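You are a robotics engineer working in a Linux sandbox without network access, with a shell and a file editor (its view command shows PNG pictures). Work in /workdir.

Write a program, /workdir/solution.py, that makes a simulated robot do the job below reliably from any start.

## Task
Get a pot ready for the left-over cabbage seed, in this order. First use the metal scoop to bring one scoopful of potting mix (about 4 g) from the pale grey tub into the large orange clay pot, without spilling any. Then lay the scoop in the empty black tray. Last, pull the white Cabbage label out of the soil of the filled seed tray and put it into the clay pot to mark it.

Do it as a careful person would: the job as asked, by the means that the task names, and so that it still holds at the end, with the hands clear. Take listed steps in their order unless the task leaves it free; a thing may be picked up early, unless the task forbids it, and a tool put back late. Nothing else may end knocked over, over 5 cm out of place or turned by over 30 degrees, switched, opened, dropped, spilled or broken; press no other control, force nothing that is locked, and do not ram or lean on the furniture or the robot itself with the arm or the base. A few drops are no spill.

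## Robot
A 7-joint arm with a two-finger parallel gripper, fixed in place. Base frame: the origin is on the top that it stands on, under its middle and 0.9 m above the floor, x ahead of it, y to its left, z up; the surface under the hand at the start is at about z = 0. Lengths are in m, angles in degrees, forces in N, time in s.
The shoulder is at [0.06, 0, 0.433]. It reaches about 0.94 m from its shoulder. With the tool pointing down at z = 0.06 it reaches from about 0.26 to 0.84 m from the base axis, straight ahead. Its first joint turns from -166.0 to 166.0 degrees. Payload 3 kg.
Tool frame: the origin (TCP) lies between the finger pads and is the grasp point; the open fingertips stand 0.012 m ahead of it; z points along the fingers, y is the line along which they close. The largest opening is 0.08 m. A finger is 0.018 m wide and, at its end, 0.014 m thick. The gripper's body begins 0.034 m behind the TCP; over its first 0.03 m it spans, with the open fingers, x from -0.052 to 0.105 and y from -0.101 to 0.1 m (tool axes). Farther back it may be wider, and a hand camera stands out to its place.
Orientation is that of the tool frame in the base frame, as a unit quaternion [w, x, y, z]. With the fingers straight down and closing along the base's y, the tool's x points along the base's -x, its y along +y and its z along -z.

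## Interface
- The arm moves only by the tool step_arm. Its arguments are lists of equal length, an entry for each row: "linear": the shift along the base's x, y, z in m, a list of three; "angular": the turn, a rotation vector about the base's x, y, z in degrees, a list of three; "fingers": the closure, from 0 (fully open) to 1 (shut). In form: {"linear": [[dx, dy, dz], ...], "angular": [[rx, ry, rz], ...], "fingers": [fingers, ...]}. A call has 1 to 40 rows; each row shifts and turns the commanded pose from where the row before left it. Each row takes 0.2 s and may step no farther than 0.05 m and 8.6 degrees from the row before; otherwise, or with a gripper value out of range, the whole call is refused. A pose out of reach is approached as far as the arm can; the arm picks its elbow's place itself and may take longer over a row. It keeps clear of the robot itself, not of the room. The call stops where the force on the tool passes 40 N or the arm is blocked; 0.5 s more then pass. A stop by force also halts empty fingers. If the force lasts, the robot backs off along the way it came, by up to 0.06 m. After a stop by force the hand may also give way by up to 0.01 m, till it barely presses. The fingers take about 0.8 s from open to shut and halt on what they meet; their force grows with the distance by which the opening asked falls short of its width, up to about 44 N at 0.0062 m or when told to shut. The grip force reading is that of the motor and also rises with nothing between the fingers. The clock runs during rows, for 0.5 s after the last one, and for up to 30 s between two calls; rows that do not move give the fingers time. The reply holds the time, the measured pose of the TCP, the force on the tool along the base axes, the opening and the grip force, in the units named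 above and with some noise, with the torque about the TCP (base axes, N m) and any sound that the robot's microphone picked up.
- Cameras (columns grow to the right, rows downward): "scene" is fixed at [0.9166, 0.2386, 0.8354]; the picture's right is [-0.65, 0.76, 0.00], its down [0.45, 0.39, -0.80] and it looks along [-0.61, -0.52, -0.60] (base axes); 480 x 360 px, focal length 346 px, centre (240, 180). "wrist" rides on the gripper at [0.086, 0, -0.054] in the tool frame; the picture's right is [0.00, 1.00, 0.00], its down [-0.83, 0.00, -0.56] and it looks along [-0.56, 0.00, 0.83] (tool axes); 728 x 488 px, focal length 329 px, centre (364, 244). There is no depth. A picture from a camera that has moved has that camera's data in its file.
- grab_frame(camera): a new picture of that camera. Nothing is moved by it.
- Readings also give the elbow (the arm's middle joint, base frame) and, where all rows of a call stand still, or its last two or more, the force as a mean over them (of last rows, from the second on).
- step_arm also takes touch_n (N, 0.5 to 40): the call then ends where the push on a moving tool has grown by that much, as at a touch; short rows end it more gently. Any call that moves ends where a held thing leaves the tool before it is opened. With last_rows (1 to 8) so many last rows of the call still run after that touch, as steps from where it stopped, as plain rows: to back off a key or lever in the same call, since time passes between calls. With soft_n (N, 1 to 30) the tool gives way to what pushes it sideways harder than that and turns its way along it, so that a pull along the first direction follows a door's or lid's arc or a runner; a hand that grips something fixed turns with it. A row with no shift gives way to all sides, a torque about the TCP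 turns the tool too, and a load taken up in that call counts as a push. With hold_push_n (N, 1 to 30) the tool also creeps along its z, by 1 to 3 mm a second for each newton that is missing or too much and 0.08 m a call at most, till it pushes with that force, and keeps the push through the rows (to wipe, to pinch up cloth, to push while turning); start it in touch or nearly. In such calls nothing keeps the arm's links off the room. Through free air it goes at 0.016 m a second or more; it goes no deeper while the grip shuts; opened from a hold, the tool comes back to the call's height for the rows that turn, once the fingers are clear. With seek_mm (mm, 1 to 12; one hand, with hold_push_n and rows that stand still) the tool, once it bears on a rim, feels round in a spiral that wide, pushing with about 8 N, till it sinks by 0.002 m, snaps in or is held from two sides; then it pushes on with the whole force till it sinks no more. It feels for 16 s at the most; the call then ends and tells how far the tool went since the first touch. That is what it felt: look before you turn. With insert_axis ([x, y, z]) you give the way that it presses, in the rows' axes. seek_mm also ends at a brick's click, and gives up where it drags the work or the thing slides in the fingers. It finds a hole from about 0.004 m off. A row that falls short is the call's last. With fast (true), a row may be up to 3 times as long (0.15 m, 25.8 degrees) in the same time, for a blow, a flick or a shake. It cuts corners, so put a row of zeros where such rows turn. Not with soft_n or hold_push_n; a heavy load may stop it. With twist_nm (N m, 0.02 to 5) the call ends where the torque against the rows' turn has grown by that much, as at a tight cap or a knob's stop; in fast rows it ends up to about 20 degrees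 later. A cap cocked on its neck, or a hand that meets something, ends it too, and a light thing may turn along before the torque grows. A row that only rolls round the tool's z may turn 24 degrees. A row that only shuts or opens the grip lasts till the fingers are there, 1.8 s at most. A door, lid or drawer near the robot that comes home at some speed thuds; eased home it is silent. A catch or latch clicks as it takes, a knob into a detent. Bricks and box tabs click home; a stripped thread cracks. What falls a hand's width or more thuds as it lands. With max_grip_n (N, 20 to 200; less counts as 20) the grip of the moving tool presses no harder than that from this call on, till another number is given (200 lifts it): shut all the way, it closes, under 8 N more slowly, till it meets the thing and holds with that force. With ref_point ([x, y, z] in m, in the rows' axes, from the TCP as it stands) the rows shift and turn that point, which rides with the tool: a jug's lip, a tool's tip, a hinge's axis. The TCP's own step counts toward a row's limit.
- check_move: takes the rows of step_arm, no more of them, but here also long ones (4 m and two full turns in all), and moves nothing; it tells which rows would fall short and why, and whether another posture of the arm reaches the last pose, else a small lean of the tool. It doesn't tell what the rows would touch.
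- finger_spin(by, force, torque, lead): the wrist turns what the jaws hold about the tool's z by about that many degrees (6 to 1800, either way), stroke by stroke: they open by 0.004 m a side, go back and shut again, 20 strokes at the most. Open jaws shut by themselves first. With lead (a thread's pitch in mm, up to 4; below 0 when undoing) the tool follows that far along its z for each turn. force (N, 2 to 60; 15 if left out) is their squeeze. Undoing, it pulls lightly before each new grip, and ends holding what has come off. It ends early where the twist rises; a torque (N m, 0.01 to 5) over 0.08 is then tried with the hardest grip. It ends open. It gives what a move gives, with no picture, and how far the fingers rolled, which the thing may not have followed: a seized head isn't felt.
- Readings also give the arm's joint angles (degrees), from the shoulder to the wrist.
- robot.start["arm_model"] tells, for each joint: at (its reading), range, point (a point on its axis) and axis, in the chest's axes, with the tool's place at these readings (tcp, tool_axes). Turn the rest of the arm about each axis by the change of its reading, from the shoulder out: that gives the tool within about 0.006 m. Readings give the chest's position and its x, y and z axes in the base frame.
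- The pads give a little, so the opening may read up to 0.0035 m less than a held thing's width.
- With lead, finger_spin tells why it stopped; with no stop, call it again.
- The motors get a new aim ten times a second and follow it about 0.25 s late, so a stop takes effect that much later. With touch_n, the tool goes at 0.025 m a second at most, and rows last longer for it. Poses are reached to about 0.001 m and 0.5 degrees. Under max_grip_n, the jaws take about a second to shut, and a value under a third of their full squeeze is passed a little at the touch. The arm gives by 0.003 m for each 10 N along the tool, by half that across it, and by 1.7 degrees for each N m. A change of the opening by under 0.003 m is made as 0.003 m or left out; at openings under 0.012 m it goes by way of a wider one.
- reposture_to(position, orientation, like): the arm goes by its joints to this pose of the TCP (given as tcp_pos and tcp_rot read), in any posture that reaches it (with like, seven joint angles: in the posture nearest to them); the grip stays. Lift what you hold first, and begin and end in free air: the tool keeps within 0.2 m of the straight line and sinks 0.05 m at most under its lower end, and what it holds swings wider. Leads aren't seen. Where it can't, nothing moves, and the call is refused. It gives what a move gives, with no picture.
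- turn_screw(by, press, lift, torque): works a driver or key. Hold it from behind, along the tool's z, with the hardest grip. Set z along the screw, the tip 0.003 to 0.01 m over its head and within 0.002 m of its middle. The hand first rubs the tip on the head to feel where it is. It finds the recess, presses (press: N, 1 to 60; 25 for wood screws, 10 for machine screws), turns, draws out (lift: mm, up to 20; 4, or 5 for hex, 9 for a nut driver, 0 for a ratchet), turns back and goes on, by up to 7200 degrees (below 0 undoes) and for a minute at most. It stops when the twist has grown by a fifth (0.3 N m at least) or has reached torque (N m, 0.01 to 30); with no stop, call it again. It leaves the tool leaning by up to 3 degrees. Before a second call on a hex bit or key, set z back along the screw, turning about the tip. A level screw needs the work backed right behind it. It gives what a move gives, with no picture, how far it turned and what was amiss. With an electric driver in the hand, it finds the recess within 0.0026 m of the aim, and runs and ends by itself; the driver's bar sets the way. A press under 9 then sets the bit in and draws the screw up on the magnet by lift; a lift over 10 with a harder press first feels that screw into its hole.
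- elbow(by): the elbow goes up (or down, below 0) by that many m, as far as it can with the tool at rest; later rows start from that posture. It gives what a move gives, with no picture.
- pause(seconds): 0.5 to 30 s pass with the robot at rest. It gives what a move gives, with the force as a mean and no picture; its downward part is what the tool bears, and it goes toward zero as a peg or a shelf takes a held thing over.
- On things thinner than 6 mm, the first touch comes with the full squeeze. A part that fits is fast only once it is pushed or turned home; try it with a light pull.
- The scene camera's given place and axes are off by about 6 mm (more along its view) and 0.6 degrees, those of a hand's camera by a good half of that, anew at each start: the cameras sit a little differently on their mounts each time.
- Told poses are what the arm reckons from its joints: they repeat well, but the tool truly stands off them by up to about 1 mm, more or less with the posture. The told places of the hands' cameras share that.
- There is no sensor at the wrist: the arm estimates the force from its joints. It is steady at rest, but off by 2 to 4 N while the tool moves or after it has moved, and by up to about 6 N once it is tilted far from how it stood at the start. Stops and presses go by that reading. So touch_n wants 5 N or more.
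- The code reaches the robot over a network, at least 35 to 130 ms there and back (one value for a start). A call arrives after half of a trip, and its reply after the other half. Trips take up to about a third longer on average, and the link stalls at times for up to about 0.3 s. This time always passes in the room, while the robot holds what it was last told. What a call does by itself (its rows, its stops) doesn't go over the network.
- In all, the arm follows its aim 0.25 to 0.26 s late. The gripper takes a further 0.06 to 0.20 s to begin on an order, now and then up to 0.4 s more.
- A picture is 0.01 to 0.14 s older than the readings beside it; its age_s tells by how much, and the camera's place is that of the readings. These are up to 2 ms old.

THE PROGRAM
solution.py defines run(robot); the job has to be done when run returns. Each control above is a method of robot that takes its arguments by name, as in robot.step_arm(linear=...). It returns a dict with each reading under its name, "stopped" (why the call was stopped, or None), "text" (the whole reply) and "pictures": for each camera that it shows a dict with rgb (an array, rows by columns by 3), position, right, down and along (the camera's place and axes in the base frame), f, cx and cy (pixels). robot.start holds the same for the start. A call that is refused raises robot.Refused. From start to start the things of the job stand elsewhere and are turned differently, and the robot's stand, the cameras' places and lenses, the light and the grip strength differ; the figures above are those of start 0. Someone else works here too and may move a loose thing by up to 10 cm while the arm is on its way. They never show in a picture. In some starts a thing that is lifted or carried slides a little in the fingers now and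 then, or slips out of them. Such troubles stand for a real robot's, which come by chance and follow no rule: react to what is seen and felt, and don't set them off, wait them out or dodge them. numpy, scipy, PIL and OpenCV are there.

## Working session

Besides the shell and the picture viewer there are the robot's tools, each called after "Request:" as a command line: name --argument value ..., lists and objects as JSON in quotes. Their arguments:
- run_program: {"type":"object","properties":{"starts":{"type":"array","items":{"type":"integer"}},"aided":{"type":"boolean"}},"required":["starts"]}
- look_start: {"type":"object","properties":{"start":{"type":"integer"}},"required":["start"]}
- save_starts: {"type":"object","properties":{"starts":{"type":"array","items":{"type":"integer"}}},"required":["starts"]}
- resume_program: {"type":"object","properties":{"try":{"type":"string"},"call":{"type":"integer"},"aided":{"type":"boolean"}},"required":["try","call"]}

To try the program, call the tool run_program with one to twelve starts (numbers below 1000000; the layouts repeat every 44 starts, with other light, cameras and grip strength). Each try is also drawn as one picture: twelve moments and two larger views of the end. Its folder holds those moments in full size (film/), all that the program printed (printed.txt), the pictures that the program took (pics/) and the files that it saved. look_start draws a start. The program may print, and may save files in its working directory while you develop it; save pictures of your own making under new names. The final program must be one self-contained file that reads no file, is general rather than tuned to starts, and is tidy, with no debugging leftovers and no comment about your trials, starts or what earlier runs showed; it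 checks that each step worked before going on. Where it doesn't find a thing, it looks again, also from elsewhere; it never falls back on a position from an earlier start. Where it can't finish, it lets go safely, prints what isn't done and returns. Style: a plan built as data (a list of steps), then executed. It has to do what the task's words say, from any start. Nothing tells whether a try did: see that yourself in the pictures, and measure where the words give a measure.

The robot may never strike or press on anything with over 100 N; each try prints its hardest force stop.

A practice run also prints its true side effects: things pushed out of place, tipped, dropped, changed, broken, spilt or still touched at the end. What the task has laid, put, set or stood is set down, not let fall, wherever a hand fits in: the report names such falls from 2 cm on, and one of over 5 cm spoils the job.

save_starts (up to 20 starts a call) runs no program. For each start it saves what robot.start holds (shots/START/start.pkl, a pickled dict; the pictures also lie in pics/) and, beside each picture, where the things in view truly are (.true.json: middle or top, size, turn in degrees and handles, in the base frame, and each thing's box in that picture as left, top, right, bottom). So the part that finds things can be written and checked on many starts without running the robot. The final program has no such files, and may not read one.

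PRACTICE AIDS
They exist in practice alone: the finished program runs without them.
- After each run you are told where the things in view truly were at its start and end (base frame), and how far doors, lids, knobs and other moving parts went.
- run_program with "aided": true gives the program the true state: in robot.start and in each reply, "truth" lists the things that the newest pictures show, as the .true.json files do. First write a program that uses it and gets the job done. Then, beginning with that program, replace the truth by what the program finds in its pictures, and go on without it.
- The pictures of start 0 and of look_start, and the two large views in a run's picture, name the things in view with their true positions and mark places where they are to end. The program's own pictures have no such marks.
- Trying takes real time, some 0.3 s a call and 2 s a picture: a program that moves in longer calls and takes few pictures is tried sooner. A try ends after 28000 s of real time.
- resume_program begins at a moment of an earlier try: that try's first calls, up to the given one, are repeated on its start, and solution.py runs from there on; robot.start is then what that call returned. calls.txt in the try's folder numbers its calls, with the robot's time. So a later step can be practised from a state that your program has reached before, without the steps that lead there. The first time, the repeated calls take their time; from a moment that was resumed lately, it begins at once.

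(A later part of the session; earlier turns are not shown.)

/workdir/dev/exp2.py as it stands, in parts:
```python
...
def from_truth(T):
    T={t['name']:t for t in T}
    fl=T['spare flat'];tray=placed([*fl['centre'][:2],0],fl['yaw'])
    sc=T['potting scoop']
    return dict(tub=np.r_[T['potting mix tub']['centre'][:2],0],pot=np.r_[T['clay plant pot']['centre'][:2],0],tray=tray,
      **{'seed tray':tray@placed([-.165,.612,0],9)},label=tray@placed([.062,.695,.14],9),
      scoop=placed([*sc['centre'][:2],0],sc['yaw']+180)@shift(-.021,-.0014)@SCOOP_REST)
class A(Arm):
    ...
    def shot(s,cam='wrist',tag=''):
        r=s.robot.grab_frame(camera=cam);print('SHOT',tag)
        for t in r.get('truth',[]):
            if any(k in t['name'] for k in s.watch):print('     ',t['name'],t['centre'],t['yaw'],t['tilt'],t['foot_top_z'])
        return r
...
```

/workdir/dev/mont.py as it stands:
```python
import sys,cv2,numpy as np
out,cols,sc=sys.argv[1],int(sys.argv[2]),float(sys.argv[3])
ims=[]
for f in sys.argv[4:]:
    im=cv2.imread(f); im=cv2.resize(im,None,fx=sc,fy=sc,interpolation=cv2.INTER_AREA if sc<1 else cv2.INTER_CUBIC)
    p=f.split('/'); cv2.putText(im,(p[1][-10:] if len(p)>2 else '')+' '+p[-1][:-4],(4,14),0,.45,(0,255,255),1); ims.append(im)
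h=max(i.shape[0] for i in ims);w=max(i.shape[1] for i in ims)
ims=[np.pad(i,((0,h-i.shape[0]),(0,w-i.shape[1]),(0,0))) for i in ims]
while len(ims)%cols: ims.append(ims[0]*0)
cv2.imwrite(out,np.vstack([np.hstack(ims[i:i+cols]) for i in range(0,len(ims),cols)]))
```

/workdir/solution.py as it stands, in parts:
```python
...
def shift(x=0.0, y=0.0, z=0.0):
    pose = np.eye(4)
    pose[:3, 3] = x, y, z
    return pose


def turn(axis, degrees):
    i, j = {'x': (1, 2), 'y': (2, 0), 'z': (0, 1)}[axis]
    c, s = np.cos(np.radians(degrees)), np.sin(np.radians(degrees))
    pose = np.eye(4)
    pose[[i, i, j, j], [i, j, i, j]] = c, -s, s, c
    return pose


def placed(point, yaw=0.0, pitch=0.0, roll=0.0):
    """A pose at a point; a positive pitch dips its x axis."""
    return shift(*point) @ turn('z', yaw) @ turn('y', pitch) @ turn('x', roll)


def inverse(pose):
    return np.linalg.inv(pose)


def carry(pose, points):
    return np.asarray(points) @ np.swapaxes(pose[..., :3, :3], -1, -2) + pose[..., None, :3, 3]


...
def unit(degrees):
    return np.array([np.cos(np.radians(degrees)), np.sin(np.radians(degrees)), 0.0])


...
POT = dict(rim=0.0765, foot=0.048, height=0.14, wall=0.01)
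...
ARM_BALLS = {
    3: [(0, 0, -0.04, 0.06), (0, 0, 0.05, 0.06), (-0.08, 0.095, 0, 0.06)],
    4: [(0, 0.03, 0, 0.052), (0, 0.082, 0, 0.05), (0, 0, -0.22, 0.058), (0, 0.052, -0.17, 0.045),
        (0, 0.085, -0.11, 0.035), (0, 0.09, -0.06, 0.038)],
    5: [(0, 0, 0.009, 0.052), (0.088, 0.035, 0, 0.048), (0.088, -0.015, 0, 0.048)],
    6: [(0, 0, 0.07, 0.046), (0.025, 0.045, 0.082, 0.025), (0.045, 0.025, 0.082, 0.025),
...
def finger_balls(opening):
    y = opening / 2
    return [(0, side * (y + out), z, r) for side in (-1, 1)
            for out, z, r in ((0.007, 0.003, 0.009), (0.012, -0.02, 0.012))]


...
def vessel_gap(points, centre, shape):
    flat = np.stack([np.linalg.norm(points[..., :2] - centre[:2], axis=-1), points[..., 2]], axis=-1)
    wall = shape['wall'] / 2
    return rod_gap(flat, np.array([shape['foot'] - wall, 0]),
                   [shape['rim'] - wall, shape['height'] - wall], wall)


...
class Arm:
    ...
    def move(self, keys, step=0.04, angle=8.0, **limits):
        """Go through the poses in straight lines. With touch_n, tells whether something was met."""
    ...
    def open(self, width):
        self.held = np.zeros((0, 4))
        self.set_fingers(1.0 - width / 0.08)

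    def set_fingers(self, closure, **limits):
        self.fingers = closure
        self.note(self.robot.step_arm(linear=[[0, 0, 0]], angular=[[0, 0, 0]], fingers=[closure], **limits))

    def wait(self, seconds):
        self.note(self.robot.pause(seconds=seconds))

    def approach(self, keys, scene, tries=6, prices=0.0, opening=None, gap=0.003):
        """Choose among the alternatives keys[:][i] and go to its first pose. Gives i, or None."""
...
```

View /workdir/pics/m.png

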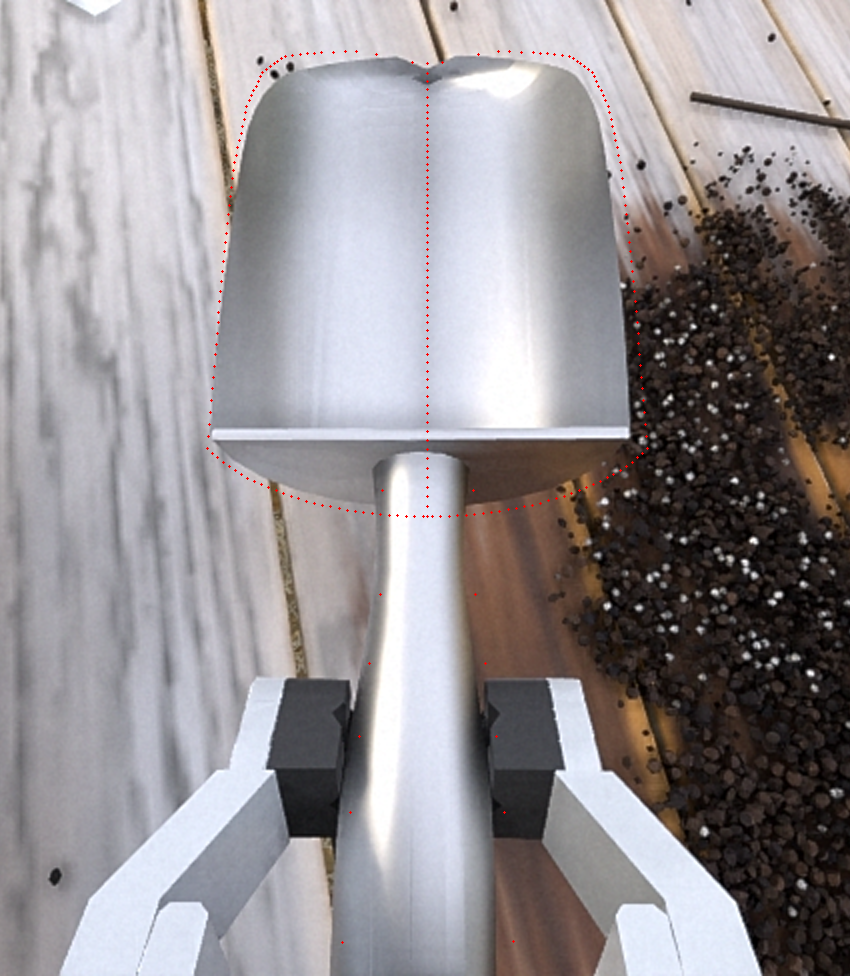

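```bash
cd /workdir && cat > dev/run6.py <<'E'
import itertools
LABEL_BALLS=np.array([(0,y,z,.001) for y in(-.012,.012) for z in(0,-.025,-.05,-.075,-.1)])
def label_grips():
    grips,prices=[],[]
    for side,dip,skew,flip,(aside,below) in itertools.product((-1,1),range(20,91,10),(-12,-8,-4,0,4,8,12),(0,180),((.004,.008),(.011,.004))):
        grips.append(shift(0,-side*aside,-below)@turn('z',side*90+skew)@turn('y',dip+90)@turn('z',flip))
        prices.append((skew/12)**2+aside*20+(90-dip)/300)
    return np.array(grips),np.array(prices)
def run(robot):
    a=A(robot);a.watch=('label','seed');sc=from_truth(robot.start['truth'])
    G,pr=label_grips();T=sc['label']@G
    i=a.approach([shift(z=z)@T for z in(.06,.045,.03,.015,0)],sc,4,pr,opening=.03)
    print(i,pr[i],G[i].round(3));a.open(.03);a.wait(.5);a.shot()
    a.move([T[i]],.01);a.shot();a.set_fingers(1.,max_grip_n=20);a.wait(.5);a.shot();a.shot('scene')
    a.held=np.c_[carry(inverse(G[i]),LABEL_BALLS[:,:3]),LABEL_BALLS[:,3]]
    for z in(.01,.03,.06):a.move([shift(z=z)@T[i]],.005)
    a.shot();a.move([shift(z=.1)@T[i]],.01);a.shot('scene')
    # release poses
    rng=np.random.default_rng(0);N=6000
    yaw,lean,spin=rng.uniform(0,360,N),rng.uniform(0,45,N),rng.uniform(0,360,N);r=rng.uniform(0,.03,N);ph=rng.uniform(0,360,N)
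    L=np.array([placed(sc['pot']+unit(ph[k])*r[k],yaw[k],lean[k])@turn('z',spin[k])@shift(z=.1) for k in range(N)])
    balls=np.array(ARM_BALLS[7]+finger_balls(.012)+a.held.tolist());low=np.full(N,np.inf)
    live=np.arange(N)
    for z in np.arange(.12,.011,-.004):
        P=carry(shift(z=z)@L[live]@inverse(np.eye(4))@G[i],balls[:,:3]);ok=(vessel_gap(P,sc['pot'],POT)-balls[:,3]).min(1)>.005
        live=live[ok];low[live]=z
    top=carry(L,np.zeros((1,3)))[:,0];low[np.linalg.norm(top[:,:2]-sc['pot'][:2],axis=1)>.055]=np.inf
    mid=low+.05*np.cos(np.radians(lean));k=np.argsort(mid)[:1200];k=k[np.isfinite(low[k])]
    R=np.array([shift(z=low[j])@L[j]@G[i] for j in k]);up=np.array([shift(z=.16)@L[j]@G[i] for j in k])
    j=a.approach([up,R],sc,3,mid[k]*60,opening=.012);print('low',low[k[j]],'lean',lean[k[j]],'best',low[k[0]],lean[k[0]])
    a.shot();a.move([R[j]],.015);a.shot();a.shot('scene');a.open(.014);a.wait(1);a.shot();a.move([up[j]],.02);a.shot()
E
cat src/[123]*.py dev/exp2.py dev/run6.py > solution.py; python dev/mock.py 0 1 11 | grep -v SHOT
```

```text
t 7.1 [0.7745, -0.5133, 0.1961] [-50.9, 75.6, 23.0, 49.5, 74.2, 33.8, 63.7] F [0, 0, 0] w 0.08  
235 0.5644444444444444 [[ 0.024  0.998  0.066  0.   ]
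 [ 0.341 -0.07   0.937 -0.011]
 [ 0.94   0.    -0.342 -0.004]
 [ 0.     0.     0.     1.   ]]
t 7.8 [0.7745, -0.5133, 0.1961] [-50.9, 75.6, 23.0, 49.5, 74.2, 33.8, 63.7] F [0, 0, 0] w 0.03  
t 8.3 [0.7745, -0.5133, 0.1961] [-50.9, 75.6, 23.0, 49.5, 74.2, 33.8, 63.7] F [0, 0, 0] w 0.03  
t 10.2 [0.7741, -0.5138, 0.136] [-47.6, 88.1, 21.4, 34.4, 71.8, 36.3, 66.3] F [0, 0, 0] w 0.03  
t 10.9 [0.7741, -0.5138, 0.136] [-47.6, 88.1, 21.4, 34.4, 71.8, 36.3, 66.3] F [0, 0, 0] w 0.0215  
t 11.4 [0.7741, -0.5138, 0.136] [-47.6, 88.1, 21.4, 34.4, 71.8, 36.3, 66.3] F [0, 0, 0] w 0.0215  
t 12.5 [0.7741, -0.5137, 0.146] [-48.5, 85.2, 21.9, 38.4, 72.6, 35.6, 65.0] F [0, 0, 0] w 0.0215  
t 14.0 [0.7742, -0.5137, 0.166] [-49.7, 80.8, 22.5, 43.8, 73.5, 34.7, 63.9] F [0, 0, 0] w 0.0215  
t 15.9 [0.7741, -0.5137, 0.196] [-51.0, 75.6, 23.0, 49.5, 74.2, 33.9, 63.7] F [0, 0, 0] w 0.0215  
t 17.4 [0.7742, -0.5137, 0.236] [-51.9, 69.8, 23.0, 54.6, 74.4, 33.3, 65.0] F [0, 0, 0] w 0.0215  
t 25.9 [0.4558, -0.7673, 0.2363] [-61.7, 60.6, -1.4, 64.5, 6.7, 22.1, -91.0] F [0, 0, 0] w 0.0215  
t 28.8 [0.3572, -0.8089, 0.2476] [-65.8, 58.5, -6.9, 70.1, -19.4, 12.6, -133.7] F [0, 0, 0] w 0.0215  
low 0.04799999999999993 lean 31.016584690226544 best 0.039999999999999925 37.565922359266814
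t 30.9 [0.3573, -0.8088, 0.1355] [-65.3, 74.0, -9.4, 58.9, -18.8, 8.5, -130.9] F [0, 0, 0] w 0.0215  
t 31.6 [0.3573, -0.8088, 0.1355] [-65.3, 74.0, -9.4, 58.9, -18.8, 8.5, -130.9] F [0, 0, 0] w 0.0215  
t 32.6 [0.3573, -0.8088, 0.1355] [-65.3, 74.0, -9.4, 58.9, -18.8, 8.5, -130.9] F [0, 0, 0] w 0.0215  
t 34.3 [0.3572, -0.8088, 0.2476] [-65.8, 58.5, -6.9, 70.1, -19.4, 12.6, -133.7] F [0, 0, 0] w 0.0215  
cpu 1.7744500637054443
t 4.7 [0.6635, 0.6241, 0.196] [30.7, 75.4, 18.3, 48.7, 72.1, 44.6, 64.8] F [0, 0, 0] w 0.08  
235 0.5644444444444444 [[ 0.024  0.998  0.066  0.   ]
 [ 0.341 -0.07   0.937 -0.011]
 [ 0.94   0.    -0.342 -0.004]
 [ 0.     0.     0.     1.   ]]
t 5.4 [0.6635, 0.6241, 0.196] [30.7, 75.4, 18.3, 48.7, 72.1, 44.6, 64.8] F [0, 0, 0] w 0.03  
t 5.9 [0.6635, 0.6241, 0.196] [30.7, 75.4, 18.3, 48.7, 72.1, 44.6, 64.8] F [0, 0, 0] w 0.03  
t 7.8 [0.6637, 0.6242, 0.136] [33.8, 89.5, 17.0, 31.3, 69.5, 47.1, 68.2] F [0, 0, 0] w 0.03  
t 8.5 [0.6637, 0.6242, 0.136] [33.8, 89.5, 17.0, 31.3, 69.5, 47.1, 68.2] F [0, 0, 0] w 0.0215  
t 9.0 [0.6637, 0.6242, 0.136] [33.8, 89.5, 17.0, 31.3, 69.5, 47.1, 68.2] F [0, 0, 0] w 0.0215  
t 10.1 [0.6637, 0.6241, 0.146] [32.8, 85.8, 17.4, 36.5, 70.5, 46.3, 66.5] F [0, 0, 0] w 0.0215  
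t 11.6 [0.6638, 0.6241, 0.166] [31.8, 80.9, 17.9, 42.6, 71.4, 45.4, 65.3] F [0, 0, 0] w 0.0215  
t 13.5 [0.6637, 0.6242, 0.196] [30.7, 75.4, 18.2, 48.6, 72.1, 44.6, 65.0] F [0, 0, 0] w 0.0215  
t 15.0 [0.6637, 0.6241, 0.236] [29.9, 69.5, 18.3, 53.9, 72.3, 44.2, 66.0] F [0, 0, 0] w 0.0215  
t 18.9 [0.8765, 0.2147, 0.256] [-2.2, 58.8, 26.7, 67.5, 126.6, 11.6, 21.6] F [0, 0, 0] w 0.0215  
low 0.051999999999999935 lean 2.8178292838029773 best 0.039999999999999925 37.565922359266814
t 21.0 [0.8764, 0.2147, 0.1479] [0.6, 71.3, 23.0, 59.3, 129.7, 17.0, 16.8] F [0, 0, 0] w 0.0215  
t 21.7 [0.8764, 0.2147, 0.1479] [0.6, 71.3, 23.0, 59.3, 129.7, 17.0, 16.8] F [0, 0, 0] w 0.0215  
t 22.7 [0.8764, 0.2147, 0.1479] [0.6, 71.3, 23.0, 59.3, 129.7, 17.0, 16.8] F [0, 0, 0] w 0.0215  
t 24.4 [0.8765, 0.2146, 0.2559] [-2.2, 58.8, 26.6, 67.5, 126.6, 11.6, 21.6] F [0, 0, 0] w 0.0215  
cpu 1.6303577423095703
t 5.7 [0.915, -0.0934, 0.1919] [-12.0, 72.3, 0.5, 47.3, 60.6, 47.6, 84.0] F [0, 0, 0] w 0.08  
286 0.691111111111111 [[ 0.089  0.99   0.107  0.   ]
 [ 0.637 -0.139  0.759 -0.004]
 [ 0.766  0.    -0.643 -0.008]
 [ 0.     0.     0.     1.   ]]
t 6.4 [0.915, -0.0934, 0.1919] [-12.0, 72.3, 0.5, 47.3, 60.6, 47.6, 84.0] F [0, 0, 0] w 0.03  
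t 6.9 [0.915, -0.0934, 0.1919] [-12.0, 72.3, 0.5, 47.3, 60.6, 47.6, 84.0] F [0, 0, 0] w 0.03  
t 8.6 [0.9149, -0.0926, 0.132] [-12.0, 84.7, 0.6, 33.6, 59.4, 48.2, 85.4] F [0, 0, 0] w 0.03  
t 9.3 [0.9149, -0.0926, 0.132] [-12.0, 84.7, 0.6, 33.6, 59.4, 48.2, 85.4] F [0, 0, 0] w 0.0215  
t 9.8 [0.9149, -0.0926, 0.132] [-12.0, 84.7, 0.6, 33.6, 59.4, 48.2, 85.4] F [0, 0, 0] w 0.0215  
t 10.9 [0.9149, -0.0926, 0.142] [-12.0, 81.8, 0.7, 37.4, 60.0, 47.7, 84.5] F [0, 0, 0] w 0.0215  
t 12.4 [0.915, -0.0927, 0.162] [-12.0, 77.4, 0.7, 42.4, 60.5, 47.3, 83.8] F [0, 0, 0] w 0.0215  
t 14.3 [0.9149, -0.0926, 0.192] [-11.9, 72.2, 0.5, 47.5, 60.7, 47.4, 83.8] F [0, 0, 0] w 0.0215  
t 15.8 [0.9149, -0.0927, 0.232] [-11.7, 66.8, -0.1, 51.7, 60.4, 48.3, 85.0] F [0, 0, 0] w 0.0215  
t 24.3 [0.5754, -0.4424, 0.9186] [-6.9, 12.0, -44.5, 58.5, 23.5, 55.3, -54.8] F [0, 0, 0] w 0.0215  
t 29.4 [0.6939, -0.5227, 0.249] [-12.1, 63.2, -38.2, 65.3, 5.2, 43.5, -114.9] F [0, 0, 0] w 0.0215  
low 0.03599999999999992 lean 17.400549628767205 best 0.03199999999999992 25.67187699224772
t 31.7 [0.6939, -0.5227, 0.125] [-15.8, 77.3, -36.1, 56.5, 6.3, 38.6, -110.3] F [0, 0, 0] w 0.0215  
t 32.4 [0.6939, -0.5227, 0.125] [-15.8, 77.3, -36.1, 56.5, 6.3, 38.6, -110.3] F [0, 0, 0] w 0.0215  
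t 33.4 [0.6939, -0.5227, 0.125] [-15.8, 77.3, -36.1, 56.5, 6.3, 38.6, -110.3] F [0, 0, 0] w 0.0215  
t 35.3 [0.6939, -0.5228, 0.249] [-12.1, 63.2, -38.1, 65.3, 5.2, 43.5, -114.9] F [0, 0, 0] w 0.0215  
cpu 1.8789360523223877
```

Request:
run_program --starts '[0,1,11]' --aided true

```text
start 0: the program ran to its end; ended at 40 s after 29 calls; force stops 0; side effects: none; picture: runs/014_start0/film.png
truly, at the start (base frame, m): potting scoop middle [0.328, 0.006, 0.021], turned 102.0 degrees; potting mix tub middle [0.397, -0.303, 0.056], turned -98.0 degrees; clay plant pot middle [0.376, -0.776, 0.07], turned 163.0 degrees; spare flat middle [0.09, -0.45, 0.029], turned -90.0 degrees; cabbage label middle [0.785, -0.512, 0.09], turned -81.0 degrees
truly, at the end (base frame, m): potting scoop middle [0.328, 0.006, 0.021], turned 102.0 degrees; potting mix tub middle [0.397, -0.303, 0.056], turned -98.0 degrees; clay plant pot middle [0.376, -0.776, 0.07], turned 163.0 degrees; spare flat middle [0.09, -0.45, 0.029], turned -90.0 degrees; cabbage label middle [0.361, -0.796, 0.043], turned -126.0 degrees; green plant pot middle [0.2, -0.8, 0.044], turned -90.0 degrees; watering wand middle [0.362, -0.989, 0.058], turned -90.0 degrees; wand valve middle [0.647, -0.957, 0.054], turned to -0.0 degrees (shut 0.0, open 90.0); black plastic lid middle [0.383, -1.14, 0.007], turned -90.0 degrees
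truly, parts that move: wand valve turns from 0 (shut) to 90 (open) degrees: -0 at the start, -0 to -0 on the way, -0 at the end
3.8, 72.0, 36.5, 66.9] F [3.2, -0.5, 0.0] w 0.0296  
SHOT 
      cabbage label [0.785, -0.512, 0.09] -81.0 89 [0.04, 0.14]
      cabbage seed tray [0.702, -0.285, 0.029] -81.0 0 [0.0, 0.057]
t 13.9 [0.7747, -0.5133, 0.1367] [-47.3, 88.2, 20.8, 34.1, 72.1, 36.7, 66.9] F [2.6, 1.7, 0.4] w 0.0009  
t 14.9 [0.7746, -0.5134, 0.1367] [-47.3, 88.2, 20.9, 34.1, 72.1, 36.7, 66.9] F [2.5, 2.1, 0.5] w 0.0009  
SHOT 
      cabbage label [0.785, -0.511, 0.09] -82.0 89 [0.04, 0.14]
      cabbage seed tray [0.702, -0.285, 0.029] -81.0 0 [0.0, 0.057]
SHOT 
      cabbage label [0.785, -0.511, 0.09] -82.0 89 [0.04, 0.14]
      cabbage seed tray [0.702, -0.285, 0.029] -81.0 0 [0.0, 0.057]
t 16.0 [0.7745, -0.5136, 0.1463] [-48.5, 85.2, 21.7, 38.4, 73.2, 36.0, 64.7] F [3.3, 2.4, -2.2] w 0.0009  
t 17.4 [0.7735, -0.514, 0.1656] [-49.6, 80.7, 22.0, 43.9, 73.7, 35.1, 64.0] F [1.8, 1.7, -2.3] w 0.0009  
t 19.3 [0.7745, -0.5148, 0.1952] [-50.6, 75.8, 22.5, 49.1, 74.5, 33.7, 63.9] F [1.7, -0.2, -1.8] w 0.0009  
SHOT 
      cabbage label [0.785, -0.514, 0.149] 31.0 90 [0.098, 0.199]
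      cabbage seed tray [0.702, -0.285, 0.029] -81.0 0 [0.0, 0.057]
t 20.9 [0.774, -0.5129, 0.2363] [-51.8, 69.6, 22.8, 54.9, 74.8, 33.4, 64.7] F [1.8, -1.3, -2.0] w 0.0009  
SHOT 
      cabbage label [0.785, -0.512, 0.19] 79.0 90 [0.14, 0.24]
      cabbage seed tray [0.702, -0.285, 0.029] -81.0 0 [0.0, 0.057]
t 30.8 [0.4555, -0.7673, 0.2362] [-61.9, 60.7, -1.2, 64.3, 5.9, 22.6, -90.2] F [2.2, -1.0, 0.0] w 0.0009  
t 33.8 [0.357, -0.8092, 0.2476] [-66.6, 58.5, -5.8, 69.7, -20.7, 13.2, -133.0] F [2.7, 0.8, -1.3] w 0.0009  
low 0.04799999999999993 lean 31.016584690226544 best 0.039999999999999925 37.565922359266814
SHOT 
      cabbage label [0.365, -0.795, 0.202] -108.0 81 [0.154, 0.251]
t 36.0 [0.357, -0.8098, 0.1362] [-65.8, 74.1, -8.8, 58.4, -21.2, 8.6, -128.9] F [1.0, -0.5, -3.0] w 0.0009  
SHOT 
      cabbage label [0.365, -0.796, 0.091] -108.0 81 [0.042, 0.14]
SHOT 
      cabbage label [0.365, -0.796, 0.09] -108.0 81 [0.041, 0.139]
t 37.0 [0.3569, -0.8097, 0.1354] [-65.8, 74.1, -8.8, 58.4, -21.2, 8.6, -128.9] F [1.0, -0.7, -2.9] w 0.0141  
t 38.6 [0.3569, -0.8097, 0.1355] [-65.8, 74.1, -8.8, 58.4, -21.2, 8.6, -128.9] F [1.2, -0.7, -3.0] w 0.0141  
SHOT 
      cabbage label [0.361, -0.796, 0.043] -126.0 53 [0.003, 0.084]
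t 40.4 [0.3577, -0.8085, 0.2477] [-66.7, 58.4, -5.7, 69.8, -22.6, 13.2, -131.5] F [1.4, 0.4, -2.2] w 0.0141  
SHOT 
      cabbage label [0.361, -0.796, 0.043] -126.0 53 [0.003, 0.084]

start 1: the program crashed; ended at 24 s after 19 calls; force stops 0; side effects: none; picture: runs/014_start1/film.png
truly, at the start (base frame, m): potting scoop middle [0.211, 0.186, 0.021], turned -139.0 degrees; potting mix tub middle [0.579, 0.231, 0.056], turned 104.0 degrees; clay plant pot middle [0.901, 0.241, 0.07], turned -89.0 degrees; spare flat middle [0.6, -0.06, 0.029], turned 0.0 degrees; cabbage label middle [0.662, 0.635, 0.09], turned 9.0 degrees; cabbage cell insert middle [0.435, 0.552, 0.043], turned 9.0 degrees; cabbage seed tray middle [0.435, 0.552, 0.029], turned 9.0 degrees
truly, at the end (base frame, m): potting scoop middle [0.21, 0.187, 0.02], turned -139.0 degrees; potting mix tub middle [0.579, 0.231, 0.056], turned 104.0 degrees; clay plant pot middle [0.901, 0.241, 0.07], turned -89.0 degrees; spare flat middle [0.6, -0.06, 0.029], turned 0.0 degrees; cabbage label middle [0.858, 0.388, 0.009], turned -68.0 degrees; wand valve middle [1.106, 0.497, 0.054], turned to -0.0 degrees (shut 0.0, open 90.0); watering wand middle [1.139, 0.213, 0.058], turned 0.0 degrees
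truly, parts that move: wand valve turns from 0 (shut) to 90 (open) degrees: -0 at the start, -0 to -0 on the way, -0 at the end
2, -0.6, 0.4] w 0.001  
t 12.8 [0.6628, 0.6238, 0.1361] [32.2, 89.4, 21.3, 32.4, 65.6, 46.3, 68.2] F [-0.1, -0.5, 0.1] w 0.001  
SHOT 
      cabbage label [0.661, 0.635, 0.09] -2.0 89 [0.04, 0.14]
      cabbage seed tray [0.435, 0.552, 0.029] 9.0 0 [0.0, 0.057]
SHOT 
      cabbage label [0.661, 0.635, 0.09] -2.0 89 [0.04, 0.14]
      cabbage seed tray [0.435, 0.552, 0.029] 9.0 0 [0.0, 0.057]
t 14.2 [0.6631, 0.6246, 0.1456] [31.4, 85.8, 21.5, 37.5, 66.3, 44.5, 66.8] F [-1.6, 0.9, 0.6] w 0.0014  
t 15.8 [0.6645, 0.6232, 0.1662] [30.0, 81.3, 22.0, 43.1, 67.0, 43.8, 65.7] F [-1.6, 0.8, 1.2] w 0.0014  
t 17.6 [0.6636, 0.6248, 0.1958] [30.3, 75.9, 19.4, 48.2, 71.2, 44.5, 64.6] F [1.8, -0.1, 1.3] w 0.001  
SHOT 
      cabbage label [0.663, 0.637, 0.15] -155.0 90 [0.1, 0.2]
      cabbage seed tray [0.435, 0.552, 0.029] 9.0 0 [0.0, 0.057]
t 19.4 [0.6634, 0.6246, 0.2366] [29.4, 69.5, 19.6, 54.2, 71.4, 43.4, 66.2] F [1.2, 0.4, 0.8] w 0.001  
SHOT 
      cabbage label [0.663, 0.636, 0.191] 89.0 90 [0.141, 0.241]
      cabbage seed tray [0.435, 0.552, 0.029] 9.0 0 [0.0, 0.057]
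t 23.7 [0.8473, 0.385, 0.2652] [6.8, 65.2, 30.6, 61.2, 101.6, 21.6, 36.5] F [0.0, -0.1, 0.4] w 0.0 stopped in row 12: the held thing left the tool; the commanded pose is now the measured one 
Traceback (most recent call last):
  File "solution.py", line 462, in run
    j=a.approach([up,R],sc,3,mid[k]*60,opening=.012);print('low',low[k[j]],'lean',lean[k[j]],'best',low[k[0]],lean[k[0]])
  File "solution.py", line 359, in approach
    self.move(way)
    ~~~~~~~~~^^^^^
  File "solution.py", line 316, in move
    stopped = self.note(self.robot.step_arm(
  File "solution.py", line 421, in note
    print('t',l['time_s'],l['tcp_pos'],l['joint angles'],'F',l['ft_force'],'w',l['gripper_width'],l['stopped'] or '',l.get('sound',''));return Arm.note(s,l)
                                                                                                                                               ~~~~~~~~^^^^^
  File "solution.py", line 307, in note
    raise Slipped('the thing slipped out of the fingers')
<run_path>.Slipped: the thing slipped out of the fingers

start 11: the program crashed; ended at 18 s after 13 calls; force stops 0; side effects: cabbage label is still touched; cabbage label does not stay where it was left; picture: runs/014_start11/film.png
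truly, at the start (base frame, m): potting scoop middle [0.226, -0.116, 0.021], turned 19.0 degrees; potting mix tub middle [0.551, -0.358, 0.056], turned 30.0 degrees; clay plant pot middle [0.693, -0.502, 0.07], turned 33.0 degrees; spare flat middle [0.382, -0.537, 0.029], turned -45.0 degrees; cabbage label middle [0.917, -0.089, 0.09], turned -36.0 degrees; cabbage cell insert middle [0.698, 0.012, 0.043], turned -36.0 degrees; cabbage seed tray middle [0.698, 0.012, 0.029], turned -36.0 degrees
truly, at the end (base frame, m): potting scoop middle [0.226, -0.116, 0.021], turned 19.0 degrees; potting mix tub middle [0.551, -0.358, 0.056], turned 30.0 degrees; clay plant pot middle [0.693, -0.502, 0.07], turned 33.0 degrees; spare flat middle [0.382, -0.537, 0.029], turned -45.0 degrees; cabbage label middle [0.919, -0.091, 0.131], turned -47.0 degrees; cabbage cell insert middle [0.698, 0.01, 0.043], turned -36.0 degrees; cabbage seed tray middle [0.698, 0.012, 0.029], turned -36.0 degrees
t 6.3 [0.9144, -0.0926, 0.1924] [-12.3, 71.8, 1.5, 48.2, 59.9, 46.8, 83.8] F [-0.1, -0.4, -2.4] w 0.08  
286 0.691111111111111 [[ 0.089  0.99   0.107  0.   ]
 [ 0.637 -0.139  0.759 -0.004]
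 [ 0.766  0.    -0.643 -0.008]
 [ 0.     0.     0.     1.   ]]
t 7.5 [0.9144, -0.0926, 0.1922] [-12.3, 71.8, 1.5, 48.2, 59.9, 46.8, 83.7] F [0.0, -0.4, -2.1] w 0.0298  
t 8.6 [0.9144, -0.0926, 0.1923] [-12.3, 71.8, 1.5, 48.2, 59.9, 46.8, 83.7] F [0.0, -0.4, -2.1] w 0.0298  
SHOT 
      cabbage label [0.917, -0.089, 0.09] -36.0 89 [0.04, 0.14]
      cabbage seed tray [0.698, 0.012, 0.029] -36.0 0 [0.0, 0.057]
t 10.8 [0.9158, -0.0926, 0.1319] [-12.3, 85.3, 1.8, 32.6, 57.8, 47.9, 86.1] F [-0.8, -1.6, -0.7] w 0.0298  
SHOT 
      cabbage label [0.917, -0.089, 0.09] -36.0 89 [0.04, 0.14]
      cabbage seed tray [0.698, 0.012, 0.029] -36.0 0 [0.0, 0.057]
t 13.4 [0.9148, -0.0906, 0.1318] [-12.3, 85.4, 1.7, 32.5, 57.6, 48.6, 85.9] F [-4.7, 0.9, -0.4] w 0.0016  
t 14.5 [0.9149, -0.0907, 0.1318] [-12.3, 85.4, 1.7, 32.5, 57.6, 48.6, 85.9] F [-4.4, 0.7, -0.5] w 0.0016  
SHOT 
      cabbage label [0.917, -0.089, 0.09] 49.0 90 [0.04, 0.14]
      cabbage seed tray [0.698, 0.012, 0.029] -36.0 0 [0.0, 0.057]
SHOT 
      cabbage label [0.917, -0.089, 0.09] 49.0 90 [0.04, 0.14]
      cabbage seed tray [0.698, 0.012, 0.029] -36.0 0 [0.0, 0.057]
t 15.9 [0.914, -0.0927, 0.1367] [-12.4, 82.9, 1.8, 36.0, 58.2, 47.8, 85.2] F [-3.2, 0.2, -9.8] w 0.0016  
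t 17.6 [0.9172, -0.0944, 0.1731] [-12.7, 76.2, 2.4, 43.3, 59.3, 46.8, 84.6] F [-3.0, 1.4, -1.9] w 0.0013  
Traceback (most recent call last):
  File "solution.py", line 448, in run
    for z in(.01,.03,.06):a.move([shift(z=z)@T[i]],.005)
                          ~~~~~~^^^^^^^^^^^^^^^^^^^^^^^^
  File "solution.py", line 324, in move
    raise Setback('the arm fell short of its aim')
<run_path>.Setback: the arm fell short of its aim
```

```bash
cd /workdir && ls runs/014_start1/pics runs/014_start1/film; cat runs/014_start1/calls.txt | cut -c1-300 | tail -12; R=runs/014_start1/pics; S=runs/014_start0/pics; python dev/mont.py pics/m.png 3 0.7 $(ls $R/*wrist.png | tail -4) $(ls $S/*wrist.png | tail -5)
```

```text
runs/014_start1/film:
00_0s.png
01_5s.png
02_5s.png
03_12s.png
04_12s.png
05_13s.png
06_13s.png
07_19s.png
08_19s.png
09_20s.png
10_20s.png
11_24s.png

runs/014_start1/pics:
000_scene.json
000_scene.png
000_wrist.json
000_wrist.png
006_wrist.json
006_wrist.png
008_wrist.json
008_wrist.png
012_wrist.json
012_wrist.png
013_scene.json
013_scene.png
017_wrist.json
017_wrist.png
020_scene.json
020_scene.png
8 11.7 s step_arm
9 12.8 s pause
10 13.0 s grab_frame
11 13.1 s grab_frame
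12 14.2 s step_arm
13 15.8 s step_arm
14 17.6 s step_arm
15 17.8 s grab_frame
16 19.4 s step_arm
17 19.5 s grab_frame
18 20.8 s check_move
19 23.7 s step_arm
```

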